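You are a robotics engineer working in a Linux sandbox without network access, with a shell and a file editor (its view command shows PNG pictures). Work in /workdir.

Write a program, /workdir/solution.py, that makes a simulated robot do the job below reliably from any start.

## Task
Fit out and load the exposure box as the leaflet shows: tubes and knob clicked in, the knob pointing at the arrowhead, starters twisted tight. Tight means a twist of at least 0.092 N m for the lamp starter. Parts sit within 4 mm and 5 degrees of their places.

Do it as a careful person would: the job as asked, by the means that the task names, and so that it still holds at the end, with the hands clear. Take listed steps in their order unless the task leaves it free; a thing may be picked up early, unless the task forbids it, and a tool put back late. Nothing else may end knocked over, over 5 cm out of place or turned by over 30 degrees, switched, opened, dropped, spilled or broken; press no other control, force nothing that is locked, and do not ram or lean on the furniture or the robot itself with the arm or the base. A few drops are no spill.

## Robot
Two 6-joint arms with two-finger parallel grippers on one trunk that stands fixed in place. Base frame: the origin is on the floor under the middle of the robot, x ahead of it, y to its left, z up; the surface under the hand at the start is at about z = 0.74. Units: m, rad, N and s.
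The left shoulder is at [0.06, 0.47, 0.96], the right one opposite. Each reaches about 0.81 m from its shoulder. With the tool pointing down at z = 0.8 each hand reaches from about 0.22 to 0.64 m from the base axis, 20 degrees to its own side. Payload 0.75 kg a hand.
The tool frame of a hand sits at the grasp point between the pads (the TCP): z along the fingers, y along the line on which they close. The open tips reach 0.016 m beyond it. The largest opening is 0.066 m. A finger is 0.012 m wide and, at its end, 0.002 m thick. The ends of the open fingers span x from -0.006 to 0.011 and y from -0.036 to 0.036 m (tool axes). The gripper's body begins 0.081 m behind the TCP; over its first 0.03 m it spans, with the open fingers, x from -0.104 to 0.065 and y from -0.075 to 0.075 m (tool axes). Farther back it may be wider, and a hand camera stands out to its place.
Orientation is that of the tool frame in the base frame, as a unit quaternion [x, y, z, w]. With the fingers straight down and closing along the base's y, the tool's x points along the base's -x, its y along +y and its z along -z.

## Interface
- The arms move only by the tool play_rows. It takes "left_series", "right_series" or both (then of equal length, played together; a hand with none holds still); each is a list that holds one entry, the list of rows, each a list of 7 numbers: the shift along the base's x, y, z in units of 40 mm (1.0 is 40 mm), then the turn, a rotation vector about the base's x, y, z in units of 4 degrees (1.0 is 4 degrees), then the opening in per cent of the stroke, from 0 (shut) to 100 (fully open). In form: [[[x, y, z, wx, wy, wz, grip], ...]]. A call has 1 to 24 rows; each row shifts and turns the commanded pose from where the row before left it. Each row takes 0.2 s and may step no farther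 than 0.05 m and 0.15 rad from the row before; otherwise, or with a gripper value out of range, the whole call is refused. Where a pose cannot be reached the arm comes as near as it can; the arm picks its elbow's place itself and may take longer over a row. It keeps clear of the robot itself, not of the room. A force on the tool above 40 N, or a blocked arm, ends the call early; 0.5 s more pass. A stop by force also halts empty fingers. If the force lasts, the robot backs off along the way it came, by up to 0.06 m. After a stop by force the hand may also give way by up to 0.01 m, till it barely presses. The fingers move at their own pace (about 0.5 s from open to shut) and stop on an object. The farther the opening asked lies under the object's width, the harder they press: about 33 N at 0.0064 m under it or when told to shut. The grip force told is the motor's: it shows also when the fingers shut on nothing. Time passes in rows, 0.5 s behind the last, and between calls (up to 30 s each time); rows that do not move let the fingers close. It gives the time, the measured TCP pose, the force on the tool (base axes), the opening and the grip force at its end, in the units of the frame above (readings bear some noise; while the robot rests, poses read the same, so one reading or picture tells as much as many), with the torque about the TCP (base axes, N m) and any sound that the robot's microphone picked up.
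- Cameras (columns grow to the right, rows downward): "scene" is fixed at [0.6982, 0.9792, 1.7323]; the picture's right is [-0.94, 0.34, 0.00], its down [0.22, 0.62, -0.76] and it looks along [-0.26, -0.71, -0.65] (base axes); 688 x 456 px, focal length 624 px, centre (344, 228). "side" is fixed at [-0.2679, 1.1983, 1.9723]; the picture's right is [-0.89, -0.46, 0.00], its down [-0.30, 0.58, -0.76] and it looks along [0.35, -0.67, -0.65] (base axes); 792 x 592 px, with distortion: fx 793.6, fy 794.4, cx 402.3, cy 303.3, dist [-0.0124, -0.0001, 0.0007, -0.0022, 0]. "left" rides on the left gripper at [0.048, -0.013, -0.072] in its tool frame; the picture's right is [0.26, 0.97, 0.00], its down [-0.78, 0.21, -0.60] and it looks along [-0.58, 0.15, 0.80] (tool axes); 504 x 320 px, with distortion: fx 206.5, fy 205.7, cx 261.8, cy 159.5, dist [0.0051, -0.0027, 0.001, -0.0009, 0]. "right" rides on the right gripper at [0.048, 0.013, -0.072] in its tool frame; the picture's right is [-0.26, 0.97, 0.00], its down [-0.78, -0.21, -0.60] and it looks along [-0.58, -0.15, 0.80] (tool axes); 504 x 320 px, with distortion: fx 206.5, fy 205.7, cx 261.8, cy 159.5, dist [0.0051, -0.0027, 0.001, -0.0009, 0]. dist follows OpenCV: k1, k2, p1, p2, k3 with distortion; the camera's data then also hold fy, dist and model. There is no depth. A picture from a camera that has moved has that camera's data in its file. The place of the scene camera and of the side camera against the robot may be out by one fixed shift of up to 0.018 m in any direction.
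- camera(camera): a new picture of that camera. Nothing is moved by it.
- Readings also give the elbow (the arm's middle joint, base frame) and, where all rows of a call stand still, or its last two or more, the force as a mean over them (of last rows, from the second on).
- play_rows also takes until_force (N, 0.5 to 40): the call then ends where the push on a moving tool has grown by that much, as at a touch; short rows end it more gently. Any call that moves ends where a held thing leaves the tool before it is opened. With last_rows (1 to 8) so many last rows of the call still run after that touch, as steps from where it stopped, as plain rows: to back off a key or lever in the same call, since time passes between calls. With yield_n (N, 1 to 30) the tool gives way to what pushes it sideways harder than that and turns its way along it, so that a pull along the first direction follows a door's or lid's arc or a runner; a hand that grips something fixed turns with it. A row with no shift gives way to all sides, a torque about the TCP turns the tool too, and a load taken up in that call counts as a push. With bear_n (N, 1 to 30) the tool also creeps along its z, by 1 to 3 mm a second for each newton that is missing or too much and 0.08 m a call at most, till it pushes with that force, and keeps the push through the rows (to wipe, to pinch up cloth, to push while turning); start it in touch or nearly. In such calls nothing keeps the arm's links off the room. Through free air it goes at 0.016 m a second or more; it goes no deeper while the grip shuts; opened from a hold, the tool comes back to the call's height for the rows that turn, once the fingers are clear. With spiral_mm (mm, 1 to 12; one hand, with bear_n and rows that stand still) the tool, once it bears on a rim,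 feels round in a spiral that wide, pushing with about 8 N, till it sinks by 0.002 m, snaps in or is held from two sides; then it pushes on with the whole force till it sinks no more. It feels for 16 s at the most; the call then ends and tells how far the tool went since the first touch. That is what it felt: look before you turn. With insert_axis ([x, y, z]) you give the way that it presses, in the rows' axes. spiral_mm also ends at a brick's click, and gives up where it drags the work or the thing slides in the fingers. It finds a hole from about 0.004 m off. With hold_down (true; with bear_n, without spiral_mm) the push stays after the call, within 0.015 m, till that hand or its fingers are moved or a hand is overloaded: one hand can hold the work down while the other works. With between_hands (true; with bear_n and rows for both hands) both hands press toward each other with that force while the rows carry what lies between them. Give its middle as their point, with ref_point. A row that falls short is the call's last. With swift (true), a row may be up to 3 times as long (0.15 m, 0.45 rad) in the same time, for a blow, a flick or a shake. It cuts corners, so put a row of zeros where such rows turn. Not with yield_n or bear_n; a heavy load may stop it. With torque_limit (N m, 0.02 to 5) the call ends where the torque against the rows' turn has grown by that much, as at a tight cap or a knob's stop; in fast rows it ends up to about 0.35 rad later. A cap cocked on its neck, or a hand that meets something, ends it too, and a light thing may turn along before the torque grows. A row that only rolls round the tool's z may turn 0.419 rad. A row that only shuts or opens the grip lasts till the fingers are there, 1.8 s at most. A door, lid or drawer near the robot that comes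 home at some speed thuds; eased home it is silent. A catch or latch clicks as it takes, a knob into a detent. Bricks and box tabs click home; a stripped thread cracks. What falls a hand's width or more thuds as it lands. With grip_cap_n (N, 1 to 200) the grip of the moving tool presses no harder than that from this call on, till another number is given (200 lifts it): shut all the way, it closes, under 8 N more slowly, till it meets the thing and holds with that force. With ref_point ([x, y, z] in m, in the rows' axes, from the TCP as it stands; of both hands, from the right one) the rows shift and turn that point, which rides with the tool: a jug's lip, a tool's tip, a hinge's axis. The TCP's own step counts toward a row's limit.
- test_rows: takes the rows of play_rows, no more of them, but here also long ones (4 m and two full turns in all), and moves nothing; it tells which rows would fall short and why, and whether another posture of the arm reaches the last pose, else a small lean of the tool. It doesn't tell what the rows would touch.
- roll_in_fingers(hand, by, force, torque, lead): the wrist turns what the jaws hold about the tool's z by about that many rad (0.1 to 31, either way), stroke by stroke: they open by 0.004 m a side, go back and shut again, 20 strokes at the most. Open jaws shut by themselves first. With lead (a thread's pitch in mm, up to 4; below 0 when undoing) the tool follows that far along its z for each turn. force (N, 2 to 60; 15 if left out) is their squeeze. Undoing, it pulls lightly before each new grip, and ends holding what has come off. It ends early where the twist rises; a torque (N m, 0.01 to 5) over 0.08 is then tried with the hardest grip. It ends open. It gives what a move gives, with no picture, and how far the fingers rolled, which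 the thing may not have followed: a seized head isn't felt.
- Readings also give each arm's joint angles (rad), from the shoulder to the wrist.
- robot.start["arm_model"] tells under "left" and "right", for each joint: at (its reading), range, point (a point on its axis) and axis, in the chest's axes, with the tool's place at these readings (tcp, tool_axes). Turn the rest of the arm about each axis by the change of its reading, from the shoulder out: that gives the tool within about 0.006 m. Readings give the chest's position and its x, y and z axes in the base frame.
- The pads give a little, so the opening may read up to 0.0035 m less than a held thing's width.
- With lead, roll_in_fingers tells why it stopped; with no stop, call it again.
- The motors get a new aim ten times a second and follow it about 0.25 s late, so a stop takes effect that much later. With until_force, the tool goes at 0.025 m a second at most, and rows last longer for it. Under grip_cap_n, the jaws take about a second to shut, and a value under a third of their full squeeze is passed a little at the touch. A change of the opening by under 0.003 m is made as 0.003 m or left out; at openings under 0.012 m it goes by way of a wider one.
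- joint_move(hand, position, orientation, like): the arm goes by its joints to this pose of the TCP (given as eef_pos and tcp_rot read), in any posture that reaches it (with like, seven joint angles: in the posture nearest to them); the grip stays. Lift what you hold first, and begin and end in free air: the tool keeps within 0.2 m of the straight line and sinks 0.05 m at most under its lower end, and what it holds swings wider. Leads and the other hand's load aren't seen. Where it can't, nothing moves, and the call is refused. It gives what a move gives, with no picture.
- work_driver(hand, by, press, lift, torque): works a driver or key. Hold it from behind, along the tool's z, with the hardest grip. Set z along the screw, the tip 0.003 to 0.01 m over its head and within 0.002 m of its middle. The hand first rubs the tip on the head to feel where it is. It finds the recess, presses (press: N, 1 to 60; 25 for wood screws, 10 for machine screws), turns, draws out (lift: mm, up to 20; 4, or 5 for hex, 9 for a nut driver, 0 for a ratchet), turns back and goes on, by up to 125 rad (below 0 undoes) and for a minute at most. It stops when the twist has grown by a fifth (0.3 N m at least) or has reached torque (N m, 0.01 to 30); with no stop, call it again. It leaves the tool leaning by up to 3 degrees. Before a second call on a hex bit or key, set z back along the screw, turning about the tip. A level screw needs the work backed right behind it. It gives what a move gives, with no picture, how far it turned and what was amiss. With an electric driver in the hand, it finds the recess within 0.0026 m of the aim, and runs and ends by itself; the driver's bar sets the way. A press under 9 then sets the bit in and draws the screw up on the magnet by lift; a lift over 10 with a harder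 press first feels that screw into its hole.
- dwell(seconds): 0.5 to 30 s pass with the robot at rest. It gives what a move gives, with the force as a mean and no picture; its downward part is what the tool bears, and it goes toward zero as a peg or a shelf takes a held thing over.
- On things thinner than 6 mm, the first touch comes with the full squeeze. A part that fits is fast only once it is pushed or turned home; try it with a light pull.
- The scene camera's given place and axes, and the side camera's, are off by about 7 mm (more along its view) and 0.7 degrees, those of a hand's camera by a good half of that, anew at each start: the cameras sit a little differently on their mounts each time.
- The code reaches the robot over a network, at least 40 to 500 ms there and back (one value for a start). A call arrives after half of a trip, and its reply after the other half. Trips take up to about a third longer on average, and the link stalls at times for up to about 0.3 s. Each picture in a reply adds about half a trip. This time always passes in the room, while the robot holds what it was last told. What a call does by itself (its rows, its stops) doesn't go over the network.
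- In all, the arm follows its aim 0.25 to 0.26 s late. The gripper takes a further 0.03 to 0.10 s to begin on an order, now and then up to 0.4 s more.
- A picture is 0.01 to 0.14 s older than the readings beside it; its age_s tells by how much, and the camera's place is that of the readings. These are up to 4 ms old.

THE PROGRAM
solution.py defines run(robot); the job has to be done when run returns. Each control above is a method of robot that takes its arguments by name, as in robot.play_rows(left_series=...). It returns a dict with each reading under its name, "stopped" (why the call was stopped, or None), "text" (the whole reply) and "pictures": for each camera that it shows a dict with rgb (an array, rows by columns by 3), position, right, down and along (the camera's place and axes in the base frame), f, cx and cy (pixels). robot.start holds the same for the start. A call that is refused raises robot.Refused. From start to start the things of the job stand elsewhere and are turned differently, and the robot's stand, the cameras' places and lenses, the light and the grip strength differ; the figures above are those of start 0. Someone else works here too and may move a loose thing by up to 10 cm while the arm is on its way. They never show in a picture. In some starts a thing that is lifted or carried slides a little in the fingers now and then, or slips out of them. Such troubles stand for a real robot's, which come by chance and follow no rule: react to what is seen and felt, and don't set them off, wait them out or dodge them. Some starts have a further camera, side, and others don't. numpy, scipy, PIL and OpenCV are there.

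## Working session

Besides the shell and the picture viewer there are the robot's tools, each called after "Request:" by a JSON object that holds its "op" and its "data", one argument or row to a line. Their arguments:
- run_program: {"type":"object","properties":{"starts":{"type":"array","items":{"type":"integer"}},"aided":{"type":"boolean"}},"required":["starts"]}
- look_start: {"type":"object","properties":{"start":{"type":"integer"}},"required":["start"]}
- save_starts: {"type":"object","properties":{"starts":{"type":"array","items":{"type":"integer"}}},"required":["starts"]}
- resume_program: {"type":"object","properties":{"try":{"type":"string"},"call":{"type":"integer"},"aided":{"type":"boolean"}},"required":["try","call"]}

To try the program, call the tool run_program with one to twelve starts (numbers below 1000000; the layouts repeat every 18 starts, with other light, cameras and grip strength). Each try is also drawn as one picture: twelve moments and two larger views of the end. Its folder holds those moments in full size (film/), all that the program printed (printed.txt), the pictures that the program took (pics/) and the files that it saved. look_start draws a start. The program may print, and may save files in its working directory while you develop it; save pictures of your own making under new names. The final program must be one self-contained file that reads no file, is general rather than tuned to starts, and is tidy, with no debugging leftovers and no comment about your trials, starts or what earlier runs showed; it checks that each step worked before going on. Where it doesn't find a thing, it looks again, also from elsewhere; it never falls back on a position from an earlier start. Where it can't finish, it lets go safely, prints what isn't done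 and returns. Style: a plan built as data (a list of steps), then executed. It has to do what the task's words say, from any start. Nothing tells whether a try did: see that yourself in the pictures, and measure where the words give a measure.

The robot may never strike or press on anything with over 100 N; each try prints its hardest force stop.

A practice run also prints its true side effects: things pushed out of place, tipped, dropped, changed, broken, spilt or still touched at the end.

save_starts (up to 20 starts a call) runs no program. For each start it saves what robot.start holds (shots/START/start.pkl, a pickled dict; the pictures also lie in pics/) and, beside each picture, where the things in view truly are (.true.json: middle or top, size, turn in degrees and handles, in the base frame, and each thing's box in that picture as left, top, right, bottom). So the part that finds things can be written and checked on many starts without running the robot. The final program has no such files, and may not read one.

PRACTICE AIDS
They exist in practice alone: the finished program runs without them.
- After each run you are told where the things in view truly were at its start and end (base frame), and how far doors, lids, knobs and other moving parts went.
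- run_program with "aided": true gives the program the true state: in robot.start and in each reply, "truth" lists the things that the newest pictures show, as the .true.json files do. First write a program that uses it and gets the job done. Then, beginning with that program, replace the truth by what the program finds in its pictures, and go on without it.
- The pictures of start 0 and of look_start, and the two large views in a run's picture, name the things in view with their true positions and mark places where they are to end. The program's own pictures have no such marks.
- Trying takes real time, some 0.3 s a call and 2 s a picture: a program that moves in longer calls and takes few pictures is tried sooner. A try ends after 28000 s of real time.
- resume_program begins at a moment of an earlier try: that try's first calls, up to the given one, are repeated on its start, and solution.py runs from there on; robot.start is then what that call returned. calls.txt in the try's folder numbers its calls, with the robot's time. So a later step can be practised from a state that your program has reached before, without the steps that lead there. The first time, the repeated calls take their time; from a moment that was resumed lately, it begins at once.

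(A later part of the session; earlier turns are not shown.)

```bash
cd /workdir; cat src/50_*.py src/60_*.py src/65_*.py
```

```text
# ---------------------------------------------------------------------------------------------------------------
# What is known of the room
# ---------------------------------------------------------------------------------------------------------------


@dataclass
class Looks:
    """How a kind of thing is found: by a patch of one colour, and by the ways in which it can rest."""
    count: int
    colour: str
    patch: tuple
    areas: tuple
    reach: float
    enough: float
    rests: np.ndarray


def headings(rest, count, span=2 * np.pi):
    return turn(Z, np.arange(count) * span / count) @ rest


LYING = turn(Y, np.pi / 2)
LOOKS = {
    'box': Looks(1, 'teal', (0, 0, 45), (8000, 90000), 70, 0.3, headings(shift(), 24)),
    'tube': Looks(3, 'lilac', (0, 0, 0), (500, 3200), 15, 0.42, headings(shift(z=9) @ LYING, 24, np.pi)),
    'starter': Looks(3, 'green', (0, 0, 9), (25, 500), 8, 0.38,
                     np.vstack([headings(shift(z=10.5) @ LYING, 16), [shift(z=18), shift(z=18) @ DOWN]])),
    'knob': Looks(1, 'black', (0, 0, 12), (350, 1600), 6, 0.46, headings(shift(), 18)),
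    'glass': Looks(1, 'olive', (0, 0, 5), (7000, 36000), 36, 0.3, headings(shift(), 24, np.pi)),
    'screen': Looks(1, 'pink', (0, 0, 3), (2500, 16000), 30, 0.3, headings(shift(), 18, np.pi)),
    'pad': Looks(1, 'brown', (0, 0, 45), (250, 2600), 15, 0.18, headings(shift(), 18, np.pi)),
    'weight': Looks(2, 'red', (0, 0, 15), (700, 3200), 9, 0.42, headings(shift(), 1)),
}
LEVELS = (0, 11, 27, PANEL_Z, 52, 64, 76)
PARTS = [kind for kind in LOOKS if kind != 'box']
GRID = np.stack(np.meshgrid(np.arange(150, 800, 5.0), np.arange(-700, 700, 5.0), 0.0, indexing='ij'), -1)[:, :, 0]


def sun_turned(view, pose):
    """Whether the glass has its sun on the other side than this pose says; None if that is hidden."""
    disc = np.array([(12 + x, y, PANE_Z) for x, y in product(np.linspace(-6, 6, 7), repeat=2)])
    pixels = view.project(transform(pose @ turn(Z, circle(2)), disc))
    here, there = sample(view.smooth, pixels).mean((1, 2))
    return there < here if sample(view.free, pixels).min() > 0.5 else None


def line_angle(view, pose):
    """By how much the knob's line is turned from the x axis of this pose."""
    grid = np.array([(x, y, 16.8) for x, y in product(np.arange(-1.5, 13.2, 0.25), np.arange(-6, 6.1, 0.25))])
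    grid = grid[norm(grid[:, :2]) < 13.2]
    light = sample(view.smooth, view.project(transform(pose, grid))).mean(1)
    low, high = np.percentile(light, [45, 95])
    line = (light > (low + high) / 2) & (grid[:, X] > 2.5) & (grid[:, X] < 12)
    if high < 1.25 * low or line.sum() < 150:
        return 0.0
    return np.arctan(np.polyfit(grid[line, X], grid[line, Y], 1)[0])


def scored_fit(view, kind, pose, spread, frame=None, others=(), reaches=(6, 4, 3, 2.5), edges=0.4):
    """Fits a thing that is at about this pose; gives the pose, a score up to 1 and the share in sight."""
    pose, share = fit(view, SHAPES[kind], pose, spread, frame, others, reaches)
    score, seen = agreement(view, SHAPES[kind], pose, others=others)
    if kind == 'knob' and norm(place(pose) - place(view.pose)) < 200:
        pose = pose @ turn(Z, line_angle(view, pose))
    return pose, (1 - edges) * score[0] / max(seen, 0.5) + edges * share, seen


def refine(view, kind, pose, others):
    """The scored fit of a thing that rests on a level."""
    spread = (8, 8, 3.0 if kind == 'tube' else 1.5, 0.01, 0.01, 0.15)
    if kind == 'glass':
        pose = fit(view, SHAPES[kind], pose, spread, others=others)[0]
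        pose = pose @ turn(Z, np.pi * bool(sun_turned(view, pose)))
    return scored_fit(view, kind, pose, spread, others=others)


def search(view, kind, seed, others=(), level=0.0):
    """Like refine, for a thing of which only the place of its patch is known."""
    looks, shape = LOOKS[kind], SHAPES[kind]
    patches = transform(looks.rests, [looks.patch])[:, 0]
    pixel = view.project([seed])
    spots = np.array([view.on_level(pixel, level + height)[0] for height in patches[:, Z]])
    matches = [best_match(view, shape, [pose], looks.reach, 9, others)
               for pose in shift(*(spots - patches).T) @ looks.rests]
    found = [(np.eye(4), -1.0, 0.0)]
    for score, pose in sorted(matches, key=lambda match: -match[0])[:4]:
        if score > 0.05:
            for angle, reach in (5 * DEG, looks.reach / 4), (1.5 * DEG, looks.reach / 12):
                poses = [displaced(pose, [0, 0, 0, 0, 0, angle * k]) for k in (0, -1, 1)]
                pose = best_match(view, shape, poses, reach, 7, others)[1]
            found.append(refine(view, kind, pose, others))
    return max(found, key=lambda result: result[1])


def patches_of(view, kind, level=0.0):
    looks = LOOKS[kind]
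    seeds = blobs(view, looks.colour, level + transform(looks.rests[0], [looks.patch])[0, Z], looks.areas)
    return [seed for seed in seeds if (GRID[0, 0] < seed)[:2].all() and (seed < GRID[-1, -1] + (150, 0, 0))[:2].all()]


def doubt_of(view, thing):
    """Grows with the distance and the slant at which the thing is seen."""
    ray = place(view.pose) - thing.middle
    return norm(ray) / max(unit(ray)[Z], 0.1)


class Room:
    def __init__(self):
        self.things = [Thing('stand', np.eye(4), True)]
        self.bare, self.covered = np.zeros((2, *GRID.shape[:2]))
        self.lost, self.misses = {}, []

    def all(self, kind):
        return [thing for thing in self.things if thing.kind == kind]

    def loose(self, kind=None):
        return [thing for thing in self.things if not thing.fitted and kind in (None, thing.kind)]

    def missing(self):
        return [kind for kind in PARTS if len(self.all(kind)) < LOOKS[kind].count]

    @property
    def box(self):
        return self.all('box')[0]

    def besides(self, *things):
        return [thing for thing in self.things if thing not in things]

    def clearance(self, points, radii=0.0, ignore=(), table=True):
        """The least room, up to 30 mm, around each set of spheres."""
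        flat, radii = points.reshape(-1, 3), np.broadcast_to(radii, points.shape[:-1]).ravel()
        room = np.minimum(flat[:, Z] - radii, 30) if table else np.full(len(flat), 30.0)
        for thing in self.besides(*ignore):
            corners = transform(thing.pose, thing.shape.corners)
            near = np.flatnonzero(flat[:, Z] - radii - corners[:, Z].max() < room)
            outside = np.maximum(corners.min(0) - flat[near], flat[near] - corners.max(0)).max(1) - radii[near]
            near = near[outside < room[near]]
            for part in np.array_split(near, len(near) // 20000 + 1) if len(near) else ():
                local = transform(inverse(thing.pose), flat[part])
                room[part] = np.minimum(room[part], thing.shape.distance(local) - radii[part])
        return room.reshape(points.shape[:-1]).min(-1)

    def note_table(self, view):
        local = transform(inverse(view.pose), GRID)
        for votes, colour in (self.bare, 'table'), (self.covered, 'wood'):
            chance = cv2.medianBlur(view.colour(colour) * view.free, 5)
            votes += (sample(chance, view.pixels(local)) > 0.5) & (local[..., Z] > 50) & (norm(local) < 600)

    def open_table(self):
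        """The cells of the grid that lie well within what was seen of the table's top."""
        rim = cv2.morphologyEx((self.bare > 2 * self.covered + 1).astype(np.uint8), cv2.MORPH_CLOSE, np.ones((7, 7)))
        return cv2.erode(rim, np.ones((3, 3)), borderValue=0) > 0

    def on_open_table(self, points):
        cells = np.clip(np.rint((points - GRID[0, 0])[..., :2] / 5).astype(int), 0, np.array(self.bare.shape) - 1)
        return self.open_table()[cells[..., X], cells[..., Y]]

    def ground(self, point):
        """The height of the table, or of the highest fitted thing, at a point."""
        depths = [thing.shape.cast(transform(inverse(thing.pose), [(*point[:2], 200)])[0], -thing.pose[Z:3, :3])[0][0]
                  for thing in self.things if thing.fitted]
        return max(0, 200 - min(depths))

    def taken(self, point, margin):
        """Whether the point lies in a fitted thing, or within the outer measures of a loose one."""
        for thing in self.things:
            local = transform(inverse(thing.pose), [point])
            outside = np.abs(local - thing.shape.middle) - np.ptp(thing.shape.corners, axis=0) / 2
            if (thing.shape.distance(local)[0] if thing.fitted else outside.max()) < margin:
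                return True
        return False

    def recheck(self, view, thing, wanted):
        """Corrects the pose of a loose thing that shows well, or forgets it if it has gone."""
        others, doubt = self.besides(thing), doubt_of(view, thing)
        if doubt > min(max(thing.doubt, 280), 700):
            return
        if agreement(view, thing.shape, thing.pose, others=others)[1] < (0.25 if wanted else 0.8):
            return
        results = [refine(view, thing.kind, pose, others)
                   for pose in (thing.pose, best_match(view, thing.shape, [thing.pose], 12, 13, others)[1])]
        pose, score, _ = max(results, key=lambda result: result[1])
        if score > LOOKS[thing.kind].enough:
            thing.pose, thing.doubt = pose, doubt
        else:
            self.things.remove(thing)

    def discover(self, view, kind, level):
        """Adds the things of a kind that rest on a level and are not yet known."""
        fixed = [thing for thing in self.things if thing.fitted]
        for seed in patches_of(view, kind, level):
            local = transform(inverse(view.pose), [seed])
            if (view.hidden(local, fixed) | view.hidden(2 * local, self.all(kind)))[0] or self.taken(seed, 2):
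                continue
            if level and abs(self.ground(seed) - level) > 8:
                continue
            pose, score, seen = search(view, kind, seed, fixed, level)
            thing = Thing(kind, pose)
            thing.doubt = doubt_of(view, thing) / seen ** 2 if seen > 0.6 else np.inf
            if score > LOOKS[kind].enough and thing.doubt < 900 and not self.taken(thing.middle, 3 if level else 7):
                self.things.append(thing)

    def update(self, view, kinds=PARTS, wanted=None):
        self.note_table(view)
        for thing in self.loose():
            self.recheck(view, thing, thing is wanted)
        for kind, level in product(kinds, LEVELS):
            if not level or kind in self.lost and kind in self.missing():
                self.discover(view, kind, level)
# ---------------------------------------------------------------------------------------------------------------
# Moving through free air and looking
# ---------------------------------------------------------------------------------------------------------------

PARKED = np.array([0.0, -0.35, 1.95, 0.0, 1.5, 0.0])
SIGHT_LINE = unit(np.array([0.0, -0.36, 1.0]))


def moving_spheres(arm):
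    """The hand and what it holds, in the tool frame."""
    centres, radii = hand_spheres(arm.gap)
    if arm.held:
        points = transform(arm.held.pose, arm.held.shape.points[::max(1, len(arm.held.shape.points) // 120)])
        centres, radii = np.vstack([centres, points]), np.r_[radii, np.zeros(len(points))]
    return centres, radii


def raised(arm, joints, height):
    """The joints with the shoulder lifted until the tool is about that high."""
    tool = place(arm.pose(joints))
    angle = max(0.0, height - tool[Z]) / norm(tool[:2] - place(arm.base)[:2])
    return np.clip(joints + angle * np.array([0, -1, 0, 0, np.cos(joints[3]), 0]), JOINT_LOW - 0.1, JOINT_HIGH + 0.05)


def rows_through(corners, pace):
    """Joints for each row of a move through the corners that starts and ends gently."""
    fine = np.vstack([np.linspace(a, b, 30) for a, b in zip(corners, corners[1:])])
    poses = forward(fine)
    steps = difference(poses[1:], poses[:-1])
    effort = np.r_[0, np.cumsum(np.maximum(norm(steps[:, :3]) / pace, norm(steps[:, 3:]) / 0.125) + 1e-9)]
    speeds = np.ones(int(effort[-1]) + 3)
    speeds[[1, -2]], speeds[[0, -1]] = 0.7, 0.35
    marks = np.cumsum(speeds) / speeds.sum() * effort[-1]
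    return np.stack([np.interp(marks, effort, column) for column in fine.T], -1)


def travel(arm, room, joints):
    """Goes to the joints by the lowest way that is clear."""
    centres, radii = moving_spheres(arm)
    ends = room.clearance(transform(arm.pose(np.array([arm.joints, joints])), centres), radii)
    ways = []
    for height in range(0, 400, 30):
        corners = [arm.joints, raised(arm, arm.joints, height), raised(arm, joints, height), joints]
        path = rows_through(corners, 10.0)
        poses = arm.pose(path)
        gone = norm(place(poses)[:, None] - place(poses[[0, -1]]))
        needed = np.minimum((ends - 4 + gone / 6).min(1), 20)
        ways.append(((room.clearance(transform(poses, centres), radii) - needed).min(), corners))
        if ways[-1][0] >= 0:
            break
    spare, corners = max(ways, key=lambda way: way[0])
    if spare < -15:
        raise Setback('there is no clear way for the arm')
    if stopped := arm.drive(rows_through(corners, 28.0 if arm.held else 38.0))['stopped']:
        raise Setback(f'the arm was stopped on its way ({stopped})')


def is_parked(arm):
    return np.abs(arm.joints - PARKED).max() < 0.1


def make_way(arms, room, worker=None):
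    """Parks the arms that have nothing to do."""
    for arm in arms:
        if arm is not worker and not is_parked(arm):
            travel(arm, room, PARKED)


def look(arm, room, point, distance, heading=None, steepness=1.0, floor=0.0):
    """Takes a picture of a point from above, if asked with the picture's top toward a heading."""
    slants = np.vstack([[np.eye(4)]] + [turn(Z, circle(10)) @ turn(Y, slant * DEG) @ turn(Z, -circle(10))
                                        for slant in (12, 24, 36, 48)])
    rays = combine(slants, turn(Z, circle(24)) @ DOWN)
    cameras = shift(*point) @ rays @ shift(z=-distance) @ turn(X, np.arcsin(SIGHT_LINE[Y]))
    tools = cameras @ inverse(arm.mount)
    joints = arm.solve(tools)
    cost = steepness * (angle_between(rays[:, :3, Z], -UP) / 0.4) ** 2 + 0.3 * norm(joints - arm.joints)
    if heading is not None:
        cost += 4 * angle_between(-cameras[:, :2, Y], np.array([np.cos(heading), np.sin(heading)]))
    usable = np.flatnonzero((joint_margin(joints) > 0.05) & (place(tools)[:, Z] > floor))
    centres, radii = moving_spheres(arm)
    for index in usable[cost[usable].argsort()]:
        if room.clearance(transform(tools[index], centres), radii) >= 22:
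            travel(arm, room, joints[index])
            return arm.view()
    return None
# ---------------------------------------------------------------------------------------------------------------
# Finding the things, and the arms' own errors
# ---------------------------------------------------------------------------------------------------------------

AHEAD = shift(z=60)
ARM_SPREAD = np.r_[np.array([1, 1.5, 1.5, 3, 3, 3]) * DEG, [5, 5, 8], [0.3 * DEG] * 3]
# Looks as (x, y, distance, heading in degrees): at the table for the left arm, at the box in its own frame.
FIRST_LOOKS = [(430, 0, 430, 0), (430, 0, 430, 180), (600, 0, 430, 180), (600, 150, 430, 180), (430, 250, 430, 90),
               (430, -250, 430, 270), (650, -150, 430, 0), (300, 0, 430, 180)]
BOX_LOOKS = [(0, -20, 280, 180), (0, -90, 190, 250), (0, 60, 200, 180), (-20, -90, 160, 130), (0, 40, 170, 90),
             (0, -60, 200, 20), (20, 40, 170, -40), (0, -90, 170, -90)]
TABLE_LOOKS = [(600, 170, 300, 180), (620, 420, 300, 180), (450, 420, 300, 180), (430, 260, 330, 270),
               (280, 420, 300, 180), (260, 260, 330, 250), (250, 60, 300, 180)]


def calibrate(arms, box):
    """Solves for the joints' zeros, the shoulders' poses and the box's place from all sightings of the box."""
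    tables = [[np.array(column) for column in zip(*arm.sightings)] for arm in arms]
    spread = np.r_[np.tile(ARM_SPREAD, len(arms)), 100, 100, 0.5]

    def unpack(x):
        x = x * spread
        return ([(part[:6], displaced(arm.told_base, part[6:])) for arm, part in zip(arms, x[:-3].reshape(-1, 12))],
                displaced(box.pose, np.r_[x[-3:-1], 0, 0, 0, x[-1]]))

    def residuals(x):
        (errors, box_pose), parts = unpack(x), [x]
        for arm, (zero, base), (joints, cameras, weights) in (row for row in zip(arms, errors, tables) if row[2]):
            misses = to_vector(inverse(base @ forward(joints + zero) @ AHEAD) @ box_pose @ cameras
                               @ inverse(arm.mount) @ AHEAD)
            misses = (weights @ misses[..., None])[..., 0]
            parts.append((misses / (1 + (misses ** 2).sum(1, keepdims=True) / 25) ** 0.25).ravel())
        return np.concatenate(parts)

    errors, box.pose = unpack(least_squares(residuals, np.zeros(len(spread))).x)
    for arm, (zero, base) in zip(arms, errors):
        arm.zero, arm.base = zero, base


def sight_box(arms, arm, room, view):
    """Fits the box to a picture, if enough of it shows, and learns from that."""
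    shape, pose = room.box.shape, room.box.pose
    view.pose = arm.pose(view.joints) @ arm.mount
    if agreement(view, shape, pose)[1] < (0.25 if arm.sightings else 0.5):
        return
    if len(arm.sightings) < 3:
        poses = [displaced(pose, [0, 0, 0, 0, 0, angle * DEG]) for angle in np.linspace(-9, 9, 7)]
        pose = best_match(view, shape, poses, 20 if arm.sightings else 45, 15)[1]
    pose, share = fit(view, shape, pose, (10, 10, 15, 0.08, 0.08, 0.08), reaches=(14, 10, 6, 4, 3, 2.5))
    if share > 0.33:
        points, _, normals, _, _ = visible_edges(view, shape, pose, ())
        slopes = edge_slopes(view, transform(pose, points), normals, view.pose @ inverse(arm.mount) @ AHEAD)
        doubt = inverse(slopes.T @ slopes / 12 + 1e-4 * np.eye(6)) + np.diag(np.repeat([0.4, 0.15 * DEG], 3) ** 2)
        arm.sightings.append((view.joints, inverse(pose) @ view.pose, np.linalg.cholesky(inverse(doubt)).T))
        calibrate(arms, room.box)


def find_box(view):
    for seed in patches_of(view, 'box'):
        pose, score, seen = search(view, 'box', seed)
        if score > LOOKS['box'].enough and seen > 0.6:
            return shift(*place(pose)[:2]) @ turn(Z, np.arctan2(pose[Y, X], pose[X, X]))
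    return None


def find_leaflet(views, box):
    """The leaflet leans back behind the box; its foot and sides are sought as borders between paper and table."""
    inner = np.array([(0, y, 12) for y in range(-195, 196, 15)]
                     + [(0, y, z) for y in (-198, 198) for z in range(20, 130, 12)], float)
    outer = inner + np.where(inner[:, 2:] == 12, (10, 0, -22), np.sign(inner) * (0, 24, 0))
    best, spans = (0.0, box.pose @ shift(x=280)), np.array([200, 240, 0.6])
    for count in 25, 9, 9:
        x, y, angle = (np.linspace(-span, span, count) for span in spans)
        poses = combine(best[1] @ shift(*np.meshgrid(x, y)), turn(Z, angle[::1 + count // 20]))
        inside, outside = (transform(poses @ turn(Y, 36 * DEG), points) for points in (inner, outer))
        score = sum((sample(view.colour('paper') * view.free, view.project(inside))
                     * sample(view.colour('table') * view.free, view.project(outside))).mean(1) for view in views)
        best, spans = (score.max(), poses[score.argmax()]), spans * 3 / count
    return best[1] @ turn(Y, 36 * DEG) if best[0] > 0.6 else None


def survey(arms, room):
    """Finds the box and the leaflet from high up, then lets each arm look at the box and over its side."""
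    first, views = arms[-1], []
    for arm in arms:
        arm.drive(rows_through([arm.joints, raised(arm, arm.joints, 300), raised(arm, PARKED, 300)], 38))
    for x, y, distance, heading in FIRST_LOOKS:
        if view := look(first, room, (x, y, 0), distance, heading * DEG, floor=285):
            views.append((first, view))
            if not room.all('box') and (pose := find_box(view)) is not None:
                room.things.append(Thing('box', pose, True))
            if room.all('box'):
                sight_box(arms, first, room, view)
        if len(first.sightings) >= 2 and len(views) >= 3:
            if (pose := find_leaflet(reposed(views), room.box)) is not None:
                room.things.append(Thing('leaflet', pose, True))
                break
    if not first.sightings:
        raise Failure('the box was not found')
    for arm in arms[::-1]:
        for x, y, distance, heading in BOX_LOOKS:
            point, floor = transform(room.box.pose, [(x, y, 30)])[0], 90 if arm.sightings else 170
            if view := look(arm, room, point, distance, -heading * DEG * arm.outward, 0.4, floor):
                views.append((arm, view))
                sight_box(arms, arm, room, view)
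        for x, y, distance, heading in TABLE_LOOKS:
            if view := look(arm, room, (x, y * arm.outward, 0), distance, heading * DEG * arm.outward, floor=120):
                views.append((arm, view))
                sight_box(arms, arm, room, view)
        travel(arm, room, PARKED)
    if (pose := find_leaflet(reposed(views), room.box)) is not None:
        room.things = room.besides(*room.all('leaflet')) + [Thing('leaflet', pose, True)]
    for view in reposed(views)[::-1]:
        room.update(view)
    if room.missing():
        look_for(arms, room, lambda: not room.missing(), room.missing())


def look_for(arms, room, found, kinds, near=None):
    """Looks over the table from more places, first around a point, until the things are found."""
    spots = np.array([(x, y, 0) for x in (290, 450, 610) for y in (-520, -370, -220, -70, 70, 220, 370, 520)], float)
    if near is None:
        near = np.mean([thing.middle for thing in room.loose()] + [place(room.box.pose)], 0)
    spots = [near * (1, 1, 0)] * 2 + sorted(spots, key=lambda spot: norm(spot - near)) * 2
    for number, spot in enumerate(spots):
        arm = min(arms, key=lambda arm: norm(spot - place(arm.base)) - 250 * (not is_parked(arm)))
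        make_way(arms, room, arm)
        if view := look(arm, room, spot, 270, np.pi + (number % 2 + number // 26) * 1.6 * arm.outward, floor=110):
            room.update(view, kinds)
        if found():
            return True
    return False


def reposed(views):
    """The pictures, with their cameras' poses by what is now known of the arms."""
    for arm, view in views:
        view.pose = arm.pose(view.joints) @ arm.mount
    return [view for _, view in views]
```

```bash
cd /workdir; cat src/70_*.py src/80_*.py src/85_*.py src/88_*.py src/90_*.py
```

```text
# ---------------------------------------------------------------------------------------------------------------
# Choosing grasps, and places to set a thing down where one grasp can't take it all the way
# ---------------------------------------------------------------------------------------------------------------

PAD_MIDDLE = 3.0
TILTS = (0, -12, 12, -24, 24, -34, 34)
REGRASP_COST = 1.6


@dataclass(eq=False)
class Grasp:
    """The tool's pose in a thing's frame, and the gap on and around the thing. A makeshift only serves to move it."""
    pose: np.ndarray
    width: float
    opening: float
    cost: float
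    makeshift: bool


def grasps(frames, depth, width, opening, cost=0.0, makeshift=False, tilts=TILTS):
    """Grasps down the frames' z that close along their y, with the origin that far beyond the TCP."""
    leans = DOWN @ turn(Y, np.array(tilts) * DEG) @ shift(-PAD_MIDDLE, 0, -depth)
    return [Grasp(pose, width, opening, cost, makeshift) for pose in combine(frames, leans)]


def by_the_bars(x, y, z, width, ways):
    """Grasps on the bars of a frame, best on the middle of a long one."""
    def bar(places, heading, cost, makeshift):
        frames = combine(combine(ways, np.array([shift(*spot, z) for spot in places])), turn(Z, circle(2) + heading))
        return grasps(frames, 10, width, width + 15, cost, makeshift)
    return (bar([(x, 0)], np.pi / 2, 0, False) + bar([(0, y)], 0, 1.5, True)
            + bar([(x, -y / 3), (x, y / 3)], np.pi / 2, 2.5, True))


NO_TURN, HALF_TURNS = turn(Z, circle(1)), turn(Z, circle(2))
ACROSS, BAND = inverse(LYING), shift(z=10)
GRASPS = {
    'tube': (grasps(ACROSS, 11, 16, 28) + grasps(ACROSS, 12.5, 16, 23, 1.0, True)
             + grasps(shift(z=[-27, 27]) @ ACROSS, 12.5, 16, 23, 2.0, True)),
    'starter': (grasps(BAND, 11, 21, 34) + grasps(BAND, 11, 21, 34, 0, True, (-45, 45, -56, 56, -135, 135))
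                + grasps(shift(z=[-5, 5]) @ ACROSS, 10, 21, 32, 0.1, True) + grasps(ACROSS, 12.5, 21, 27, 1.5, True)
                + grasps(turn(X, np.pi / 2) @ HALF_TURNS, 10, 36, 46, 1.0, True, [0])
                + grasps(turn(X, np.pi) @ BAND, 11, 21, 34, 0, True)),
    'knob': (grasps(shift(z=11) @ HALF_TURNS, 11, 30, 44)
             + grasps(shift(z=11) @ turn(Z, np.delete(circle(24), [0, 12])), 11, 30, 42, 0.15)),
    'glass': by_the_bars(73, 99, 11, 10, HALF_TURNS),
    'screen': by_the_bars(54.5, 80.5, 23, 18, NO_TURN),
    'pad': grasps(shift(z=38) @ HALF_TURNS, 5, 14, 32) + grasps(shift(z=38) @ turn(Z, circle(4)[1::2]), 7, 49, 62, 0.7),
    'weight': grasps(shift(z=11), 9, 44, 60) + grasps(shift(z=14), 11, 44, 53, 1.0, True),
}
# The turns that leave a thing looking the same, and how many of its ways to rest are passed over for each one tried.
TWINS = {'tube': combine(turn(Z, circle(36)), turn(X, circle(2))), 'starter': turn(Z, circle(24)), 'knob': NO_TURN,
         'glass': NO_TURN, 'screen': HALF_TURNS, 'pad': HALF_TURNS, 'weight': turn(Z, circle(24))}
REST_STEPS = {'tube': 4, 'starter': 2, 'knob': 6, 'glass': 3, 'screen': 3, 'pad': 3, 'weight': 1}


def grasp_costs(arm, room, thing, poses, grasp, opening):
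    """For each pose of the thing: how awkward the grasp is there, and the best pose of the tool."""
    tools = poses[:, None] @ TWINS[thing.kind] @ grasp.pose
    tilt = angle_between(tools[..., :3, Z], -UP)
    costs = np.where(tilt < 58 * DEG, (tilt / 0.6) ** 2, np.inf)
    joints = arm.solve(tools[np.isfinite(costs)])
    margin = joint_margin(joints)
    costs[np.isfinite(costs)] += np.where(margin > 0, np.exp(-margin / 0.12), np.inf) + 0.04 * np.abs(joints[:, 5])
    for miss in room.misses:
        costs += 1.5 * (norm((tools - miss)[..., :3, :] * (25, 25, 25, 1)).max(-1) < 10)
    if len(poses) > 1:
        np.put_along_axis(costs, costs.argsort(1)[:, 6:], np.inf, 1)
    usable = np.isfinite(costs)
    if usable.any():
        centres, radii = hand_spheres(opening)
        spheres = transform(tools[usable], centres)
        radii = radii + 8 * (radii > 0)
        low, free = (spheres[..., Z] - radii).min(1), room.clearance(spheres, radii, [thing], table=False)
        costs[usable] += np.where((free > 0) & (low > -1.5), 2 * np.exp(-np.abs(free) / 2.5) + np.maximum(0.5 - low, 0),
                                  np.inf)
    return costs.min(1), tools[np.arange(len(poses)), costs.argmin(1)]


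def resting_places(arms, room, thing, goal):
    """Poses on bare table: some that both arms reach, and some on the way to the goal."""
    spots = GRID[::2, ::3][room.open_table()[::2, ::3]]
    spans = np.array([norm(spots[:, :2] - place(arm.base)[:2]) for arm in arms])
    detour = norm(spots - thing.middle) + 0.5 * norm(spots - place(goal)) + 3 * np.abs(spans.min(0) - 420)
    outline = thing.shape.points[::len(thing.shape.points) // 60]
    places = []
    for ranking, rest in product((spans.max(0), detour), LOOKS[thing.kind].rests[::REST_STEPS[thing.kind]]):
        poses = shift(*spots[ranking.argsort()[:700]].T) @ rest
        poses = poses[room.on_open_table(transform(poses, 0.9 * outline)).all(-1)]
        poses = poses[room.clearance(transform(poses, outline), 0, [thing], table=False) > 12] if len(poses) else poses
        for _ in range(10 if thing.kind in ('starter', 'weight') and rest[Z, Z] > 0.9 else 3):
            places += list(poses[:1])
            poses = poses[norm(place(poses) - place(poses[:1])) > 35]
    return np.array(places).reshape(-1, 4, 4)


@dataclass
class Leg:
    """One arm takes the thing at a pose of its tool and leaves it at the end pose."""
    arm: Arm
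    grasp: Grasp
    tool: np.ndarray
    end: np.ndarray
    last: bool


def next_leg(arms, room, thing, goal, steepest):
    """The first leg of the cheapest way to the goal, where the tool may lean by the steepest angle at most."""
    holds = list(product(arms, GRASPS[thing.kind]))

    def options(poses, useful, spare=None):
        costs, tools = np.full((len(poses), len(holds)), np.inf), np.zeros((len(poses), len(holds), 4, 4))
        for index in np.flatnonzero(useful):
            arm, grasp = holds[index]
            costs[:, index], tools[:, index] = grasp_costs(arm, room, thing, poses, grasp,
                                                           grasp.width + spare if spare else grasp.opening)
        return costs, tools

    extra = np.array([grasp.cost for _, grasp in holds])
    take, takes = options(thing.pose[None], extra >= 0)
    leave, leaves = options(goal[None], [not grasp.makeshift for _, grasp in holds], 6)
    onward = np.where(angle_between(leaves[..., :3, Z], -UP) < steepest, leave + extra, np.inf)
    if (take + onward).min() > REGRASP_COST and len(places := resting_places(arms, room, thing, goal)):
        relay, relays = options(places, np.isfinite(take[0]) | (extra < 0.5))
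        remaining = (relay + onward).min(1)
        remaining = np.minimum(remaining, (relay + extra + (relay + remaining[:, None]).min(0)).min(1) + REGRASP_COST)
        onward = np.vstack([onward, relay + extra + remaining[:, None] + REGRASP_COST])
        leaves = np.vstack([leaves, relays])
    total = take + onward
    if not np.isfinite(total.min()):
        return None
    where, which = np.unravel_index(total.argmin(), total.shape)
    return Leg(*holds[which], takes[0, which], leaves[where, which] @ inverse(takes[0, which]) @ thing.pose, where == 0)
# ---------------------------------------------------------------------------------------------------------------
# Taking, carrying and leaving things
# ---------------------------------------------------------------------------------------------------------------

HOVER = 50.0
BETWEEN_PADS = shift(PAD_MIDDLE, 0, 9)


def lifted(pose, height):
    return shift(z=height) @ pose


def has_hold(arm):
    return abs(arm.gap - arm.grasp.width + 1.5) < 4


def carried(arm):
    """The held thing as it stands in the room."""
    return Thing(arm.held.kind, arm.pose() @ arm.held.pose)


def look_in_hand(arm):
    """Takes a picture and finds in it how the thing lies between the fingers."""
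    if not has_hold(arm):
        raise Setback(f'the {arm.held.kind} is not between the fingers')
    view, thing, pads = arm.view(), carried(arm), arm.pose() @ BETWEEN_PADS
    lever = norm(thing.middle - place(pads)) + thing.shape.radius
    angles = np.linspace(-3, 3, 7) * min(5 / lever, 0.14)
    turns = combine(turn(Y, angles), turn(X, angles if lever > 100 else [0]))
    offsets = np.array([(x, 0, z) for x, z in product(np.linspace(-9, 9, 9), repeat=2)]) @ pads[:3, :3].T
    poses = pads @ turns @ inverse(pads) @ thing.pose
    scores = np.array([agreement(view, thing.shape, pose, offsets)[0] for pose in poses])
    which, where = np.unravel_index(scores.argmax(), scores.shape)
    spread = (3, 0.5, 3, 0.05 if lever > 100 else 0.02, 0.1, 0.03)
    kept, slid = (scored_fit(view, thing.kind, pose, spread, pads, (), (10, 6, 4, 3, 2.5), 0.85)
                  for pose in (thing.pose, shift(*offsets[where]) @ poses[which]))
    arm.held.pose = inverse(arm.pose()) @ (slid if slid[1] > kept[1] + 0.07 else kept)[0]
    return view


def close_on(arm, room, thing, tool):
    """Comes down around the thing, grips it and lifts it."""
    room.misses.append(tool)
    arm.glide(lifted(tool, 24))
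    arm.settle(lifted(tool, 24), tolerance=1.3)
    if arm.glide(tool, 8, touching=True)['stopped'] or arm.pose()[Z, 3] > tool[Z, 3] + 5:
        raise Setback(f'the fingers met something at the {thing.kind}')
    arm.grip(0)
    miss = to_vector(inverse(arm.pose()) @ tool) * (1, 0, 1, 0, 1, 0)
    arm.held, arm.origin = Thing(thing.kind, from_vector(miss) @ inverse(tool) @ thing.pose), thing.pose
    if not has_hold(arm):
        arm.held = None
        raise Setback(f'the fingers did not shut on the {thing.kind}')
    room.things.remove(thing)
    room.misses.pop()
    arm.glide(lifted(arm.pose(), 25))


def let_go(arm, room, spare=10.0):
    """Opens the fingers and draws them up; gives the thing."""
    thing = carried(arm)
    arm.glide(arm.pose(), touching=True)
    arm.grip(arm.grasp.width + spare)
    arm.held = None
    room.things.append(thing)
    arm.glide(lifted(arm.pose(), HOVER))
    return thing


def set_down(arm, room, pose):
    """Leaves the held thing at this pose, on a level."""
    travel(arm, room, arm.solve(lifted(pose @ inverse(arm.held.pose), 30)))
    look_in_hand(arm)
    tool = pose @ inverse(arm.held.pose)
    arm.glide(lifted(tool, 8))
    arm.glide(lifted(tool, -2), 4, touching=True)
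    thing = let_go(arm, room, arm.grasp.opening - arm.grasp.width)
    offset = place(thing.pose) - place(pose)
    thing.pose = shift(*offset * (1, 1, offset[Z] > 4)) @ pose
    return thing


def choose(arms, room, kind, goal, steepest, begun):
    """A loose thing of the kind and its next leg: the one that is under way, else the nearest that can be taken."""
    if not room.loose(kind) and not look_for(arms, room, lambda: room.loose(kind), [kind], room.lost.get(kind)):
        raise Failure(f'no {kind} was found')
    for thing in sorted(room.loose(kind), key=lambda thing: norm(thing.middle - begun)):
        if leg := next_leg(arms, room, thing, goal, steepest):
            return thing, leg
    raise Setback(f'no grasp takes a {kind} to its place')


def fetch(arms, room, kind, goal, steepest):
    """Ends with a thing of the kind in a hand that can take it to the goal; gives that arm and the goal as gripped."""
    begun = place(goal)
    for _ in range(10):
        thing, leg = choose(arms, room, kind, goal, steepest, begun)
        arm, planned, begun = leg.arm, thing.pose, thing.middle
        make_way(arms, room, arm)
        arm.grasp, arm.opening, room.lost[kind] = leg.grasp, leg.grasp.opening, begun
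        travel(arm, room, arm.solve(lifted(leg.tool, HOVER)))
        room.update(arm.view(), [kind], thing)
        tool = thing.pose @ inverse(planned) @ leg.tool
        change = difference(tool, leg.tool)
        if thing not in room.things or norm(change[:3]) > 8 or norm(change[3:]) > 0.15:
            continue
        close_on(arm, room, thing, tool)
        if leg.last:
            return arm, leg.end
        begun = set_down(arm, room, leg.end).middle
    raise Setback(f'the {kind} could not be brought')
# ---------------------------------------------------------------------------------------------------------------
# Putting the parts in their places
# ---------------------------------------------------------------------------------------------------------------

TIGHT_READING = 0.17
FEELING = [(0, 0), (0, 0)] + [(r * np.cos(a), r * np.sin(a)) for r, a in zip(np.linspace(1.2, 2.6, 7), 2.4 * np.arange(7))]


@dataclass
class Step:
    """A part goes to a pose in the frame of its base. It meets its guide at the entry height above that pose,
    slides down it to the rest height, and is then made fast."""
    name: str
    kind: str
    base: str
    pose: np.ndarray
    entry: float
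    rest: float = 0.0
    fasten: object = None
    steepest: float = 36 * DEG


def base_of(room, step):
    return next(thing for thing in room.all(step.base) if thing.fitted)


def as_seen(view, room, arm, base):
    """How the picture has the base moved from where it is known: that is what is left of the arm's errors."""
    others = room.besides(base) + ([carried(arm)] if arm.held else [])
    spread = (2, 2, 1.5, 0.005, 0.005, 0.008 if base is room.box else 0.02)
    return fit(view, base.shape, base.pose, spread, view.pose, others, (7, 4, 3, 2.5))[0] @ inverse(base.pose)


def above(arm, goal):
    return carried(arm).pose[Z, 3] - goal[Z, 3]


def lower_into(arm, room, step, goal):
    """Brings the held part down into its guide, feeling around for it; gives the goal as the arm has it."""
    lowest = shift(z=arm.held.shape.corners[0, Z]) if step.kind != 'tube' else shift()
    travel(arm, room, arm.solve(lifted(goal @ inverse(arm.held.pose), step.entry + 22)))
    for x, y in FEELING:
        arm.glide(lifted(goal @ inverse(arm.held.pose), step.entry + 6))
        aim = as_seen(look_in_hand(arm), room, arm, base_of(room, step)) @ goal
        tool = shift(x, y) @ aim @ inverse(arm.held.pose)
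        centres, radii = hand_spheres(arm.gap)
        if joint_margin(arm.solve(tool)) < -0.1 or room.clearance(transform(tool, centres), radii) < -3:
            raise Setback(f'the {step.kind} has slid too far in the fingers')
        arm.settle(lifted(tool, step.entry + 5), place(arm.held.pose @ lowest))
        arm.glide(lifted(tool, max(step.entry - 5, step.rest)), 4, touching=True)
        if above(arm, aim) > step.entry - 2.5:
            arm.glide(arm.pose(), push=-9 * UP)
        if above(arm, aim) < max(step.entry - 2.5, step.rest + 1):
            arm.glide(lifted(tool, step.rest - 1.5), 5, touching=True)
            if above(arm, aim) < step.rest + 3:
                return aim
    raise Setback(f'the {step.kind} did not go into its place')


def push_till_snap(arm, tool):
    snaps = arm.snaps
    for force in (14, 21, 26, 30):
        if arm.glide(shift(*(place(arm.pose()) - place(tool)) * (0.5, 0.5, 0)) @ tool, 3, push=-force * UP)['stopped']:
            break
        if arm.snaps > snaps:
            break
    return arm.snaps > snaps


def click_in(arm, room, goal, aim):
    """Pushes the part home while it is held, and with the fingertips if it slides in them."""
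    snapped = push_till_snap(arm, aim @ inverse(arm.held.pose))
    thing = let_go(arm, room, 7)
    if not snapped:
        top = place(aim) * (1, 1, 0) + UP * transform(aim, thing.shape.points)[:, Z].max()
        tool = shift(*top - place(arm.pose() @ shift(PAD_MIDDLE, 0, 16))) @ arm.pose()
        arm.grip(7 if thing.kind == 'tube' else 12)
        arm.settle(lifted(tool, 10), np.array([PAD_MIDDLE, 0, 16]))
        arm.glide(lifted(tool, 2), 4, touching=True)
        snapped = push_till_snap(arm, tool)
        arm.glide(lifted(arm.pose(), HOVER))
    return thing, snapped


def twisting_strokes(arm, room, goal):
    """The longest run of tool poses that turn a starter clockwise, with the tool as upright as can be."""
    tools = goal @ turn(Z, -circle(90)) @ np.array([[grasp.pose] for grasp in GRASPS['starter'][:len(TILTS)]])
    joints = arm.solve(tools)
    centres, radii = hand_spheres(30)
    usable = (joint_margin(joints) > 0.02) & (room.clearance(transform(tools, centres), radii) > 1)
    usable &= np.abs(joints - np.roll(joints, -1, 1)).max(-1) < 0.3
    runs = np.cumprod([np.roll(usable, -k, 1) for k in range(36)], 0).sum(0)
    merit = runs - 0.45 * np.abs(TILTS)[:, None] - 0.5 * norm(joints - arm.joints) - 100 * (runs < 4)
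    tilt, first = np.unravel_index(merit.argmax(), merit.shape)
    return np.roll(tools[tilt], -first, 0)[:runs[tilt, first] + 1]


def twist_tight(arm, room, goal, aim):
    """Turns the starter, stroke by stroke, till the twist at the wrist shows that it is at its stop."""
    thing = let_go(arm, room, 12)
    thing.pose, turned, firm = goal, 0.0, 0
    room.things.remove(thing)
    stroke = twisting_strokes(arm, room, goal)
    room.things.append(thing)
    while turned < 230 * DEG and firm < 2 and len(stroke) > 3:
        travel(arm, room, arm.solve(lifted(stroke[0], 30)))
        tools = as_seen(arm.view(), room, arm, room.box) @ stroke
        arm.settle(lifted(tools[0], 22), place(BETWEEN_PADS), 1.0)
        arm.glide(tools[0], 8, touching=True)
        arm.grip(0)
        done = 0
        while done < len(tools) - 1 and firm < 2:
            count = max(3, int((84 * DEG - turned) / (4 * DEG)))
            part = tools[done + 1:done + 1 + count]
            arm.drive(arm.solve(part[::-2][::-1]), push=-5 * UP)
            done, turned = done + len(part), turned + len(part) * 4 * DEG
            firm += turned > 90 * DEG and abs(arm.torque @ arm.pose()[:3, Z]) > TIGHT_READING
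        arm.grip(33)
        arm.glide(lifted(arm.pose(), 30))
    arm.glide(lifted(arm.pose(), 20))
    return thing, firm >= 2


def misfit(arm, room, step, thing, goal):
    """Looks at a part that was let go; gives how far (mm) and by what angle it is off its place."""
    view = arm.view()
    moved, others = as_seen(view, room, arm, base_of(room, step)), room.besides(thing)
    results = [scored_fit(view, thing.kind, pose, (3, 3, 3, 0.04, 0.04, 0.08), None, others, (9, 6, 4, 3, 2.5))
               for pose in (moved @ goal, thing.pose)]
    pose, score, _ = max(results, key=lambda result: result[1])
    thing.pose = inverse(moved) @ pose
    error = difference(thing.pose, goal)
    return (norm(error[:3]), norm(error[3:])) if score > 0.5 * LOOKS[thing.kind].enough else (np.inf, np.inf)


def carry_out(arms, room, step):
    goal = base_of(room, step).pose @ step.pose
    arm, goal = fetch(arms, room, step.kind, goal, step.steepest)
    aim = lower_into(arm, room, step, goal)
    thing, fast = step.fasten(arm, room, goal, aim) if step.fasten else (let_go(arm, room, 8), True)
    distance, angle = misfit(arm, room, step, thing, goal)
    if not fast:
        raise Setback(f'the {step.kind} is not fast')
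    if distance > 3.8 or angle > 4 * DEG:
        raise Setback(f'the {step.kind} is {distance:.1f} mm and {angle / DEG:.1f} degrees off its place')
    thing.fitted = True


def recover(arms, room):
    """Leaves the hands empty and clear: what is still held goes back to where it was taken."""
    for arm in arms:
        if arm.held and has_hold(arm):
            arm.glide(lifted(arm.pose(), 30))
            set_down(arm, room, arm.origin)
        elif not is_parked(arm):
            if arm.held:
                room.lost[arm.held.kind], arm.held = carried(arm).middle, None
            arm.grip(max(arm.gap + 10, 30))
            arm.glide(lifted(arm.pose(), 40))
# ---------------------------------------------------------------------------------------------------------------
# The plan, in the leaflet's order
# ---------------------------------------------------------------------------------------------------------------

ATTEMPTS = 5
PLAN = [
    *(Step(f'tube {number}', 'tube', 'box', shift(x, WELL_Y, 22) @ turn(Z, np.pi / 2) @ LYING, 19, 4, click_in)
      for number, x in enumerate(CLIP_XS[::-1], 1)),
    *(Step(f'starter {number}', 'starter', 'box', shift(x, SOCKET_Y, 40.5), 14.5, 0.5, twist_tight)
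      for number, x in enumerate(SOCKET_XS[::-1], 1)),
    Step('knob', 'knob', 'box', shift(*SHAFT, 35), 12, 3, click_in),
    Step('glass', 'glass', 'box', shift(0, WELL_Y, LEDGE_Z), 6),
    Step('screen', 'screen', 'box', shift(0, WELL_Y, LEDGE_Z + 3), 15),
    Step('pad', 'pad', 'screen', shift(z=2.6), 25.5),
    *(Step(f'weight {number}', 'weight', 'pad', shift(0, y, 23), 27) for number, y in enumerate((PIN_Y, -PIN_Y), 1)),
]
def persist(arms, room, step):
    """Carries out a step, starting over after each setback."""
    for attempt in range(1, ATTEMPTS + 1):
        try:
            return carry_out(arms, room, step)
        except Setback as setback:
            print(f'{step.name}, attempt {attempt}: {setback}')
            recover(arms, room)
    raise Failure(f'gave up on {step.name}')


def run(robot):
    arms, room, waiting = [Arm(robot, 'left'), Arm(robot, 'right')], Room(), list(PLAN)
    try:
        survey(arms, room)
        while waiting:
            persist(arms, room, waiting[0])
            print(f'{waiting.pop(0).name}: done')
    except (Failure, robot.Refused) as trouble:
        print(f'Stopped: {trouble}. Not done: {", ".join(step.name for step in waiting)}.')
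    try:
        recover(arms, room)
        make_way(arms, room)
    except (Failure, robot.Refused) as trouble:
        print(f'The arms are not parked: {trouble}.')
```

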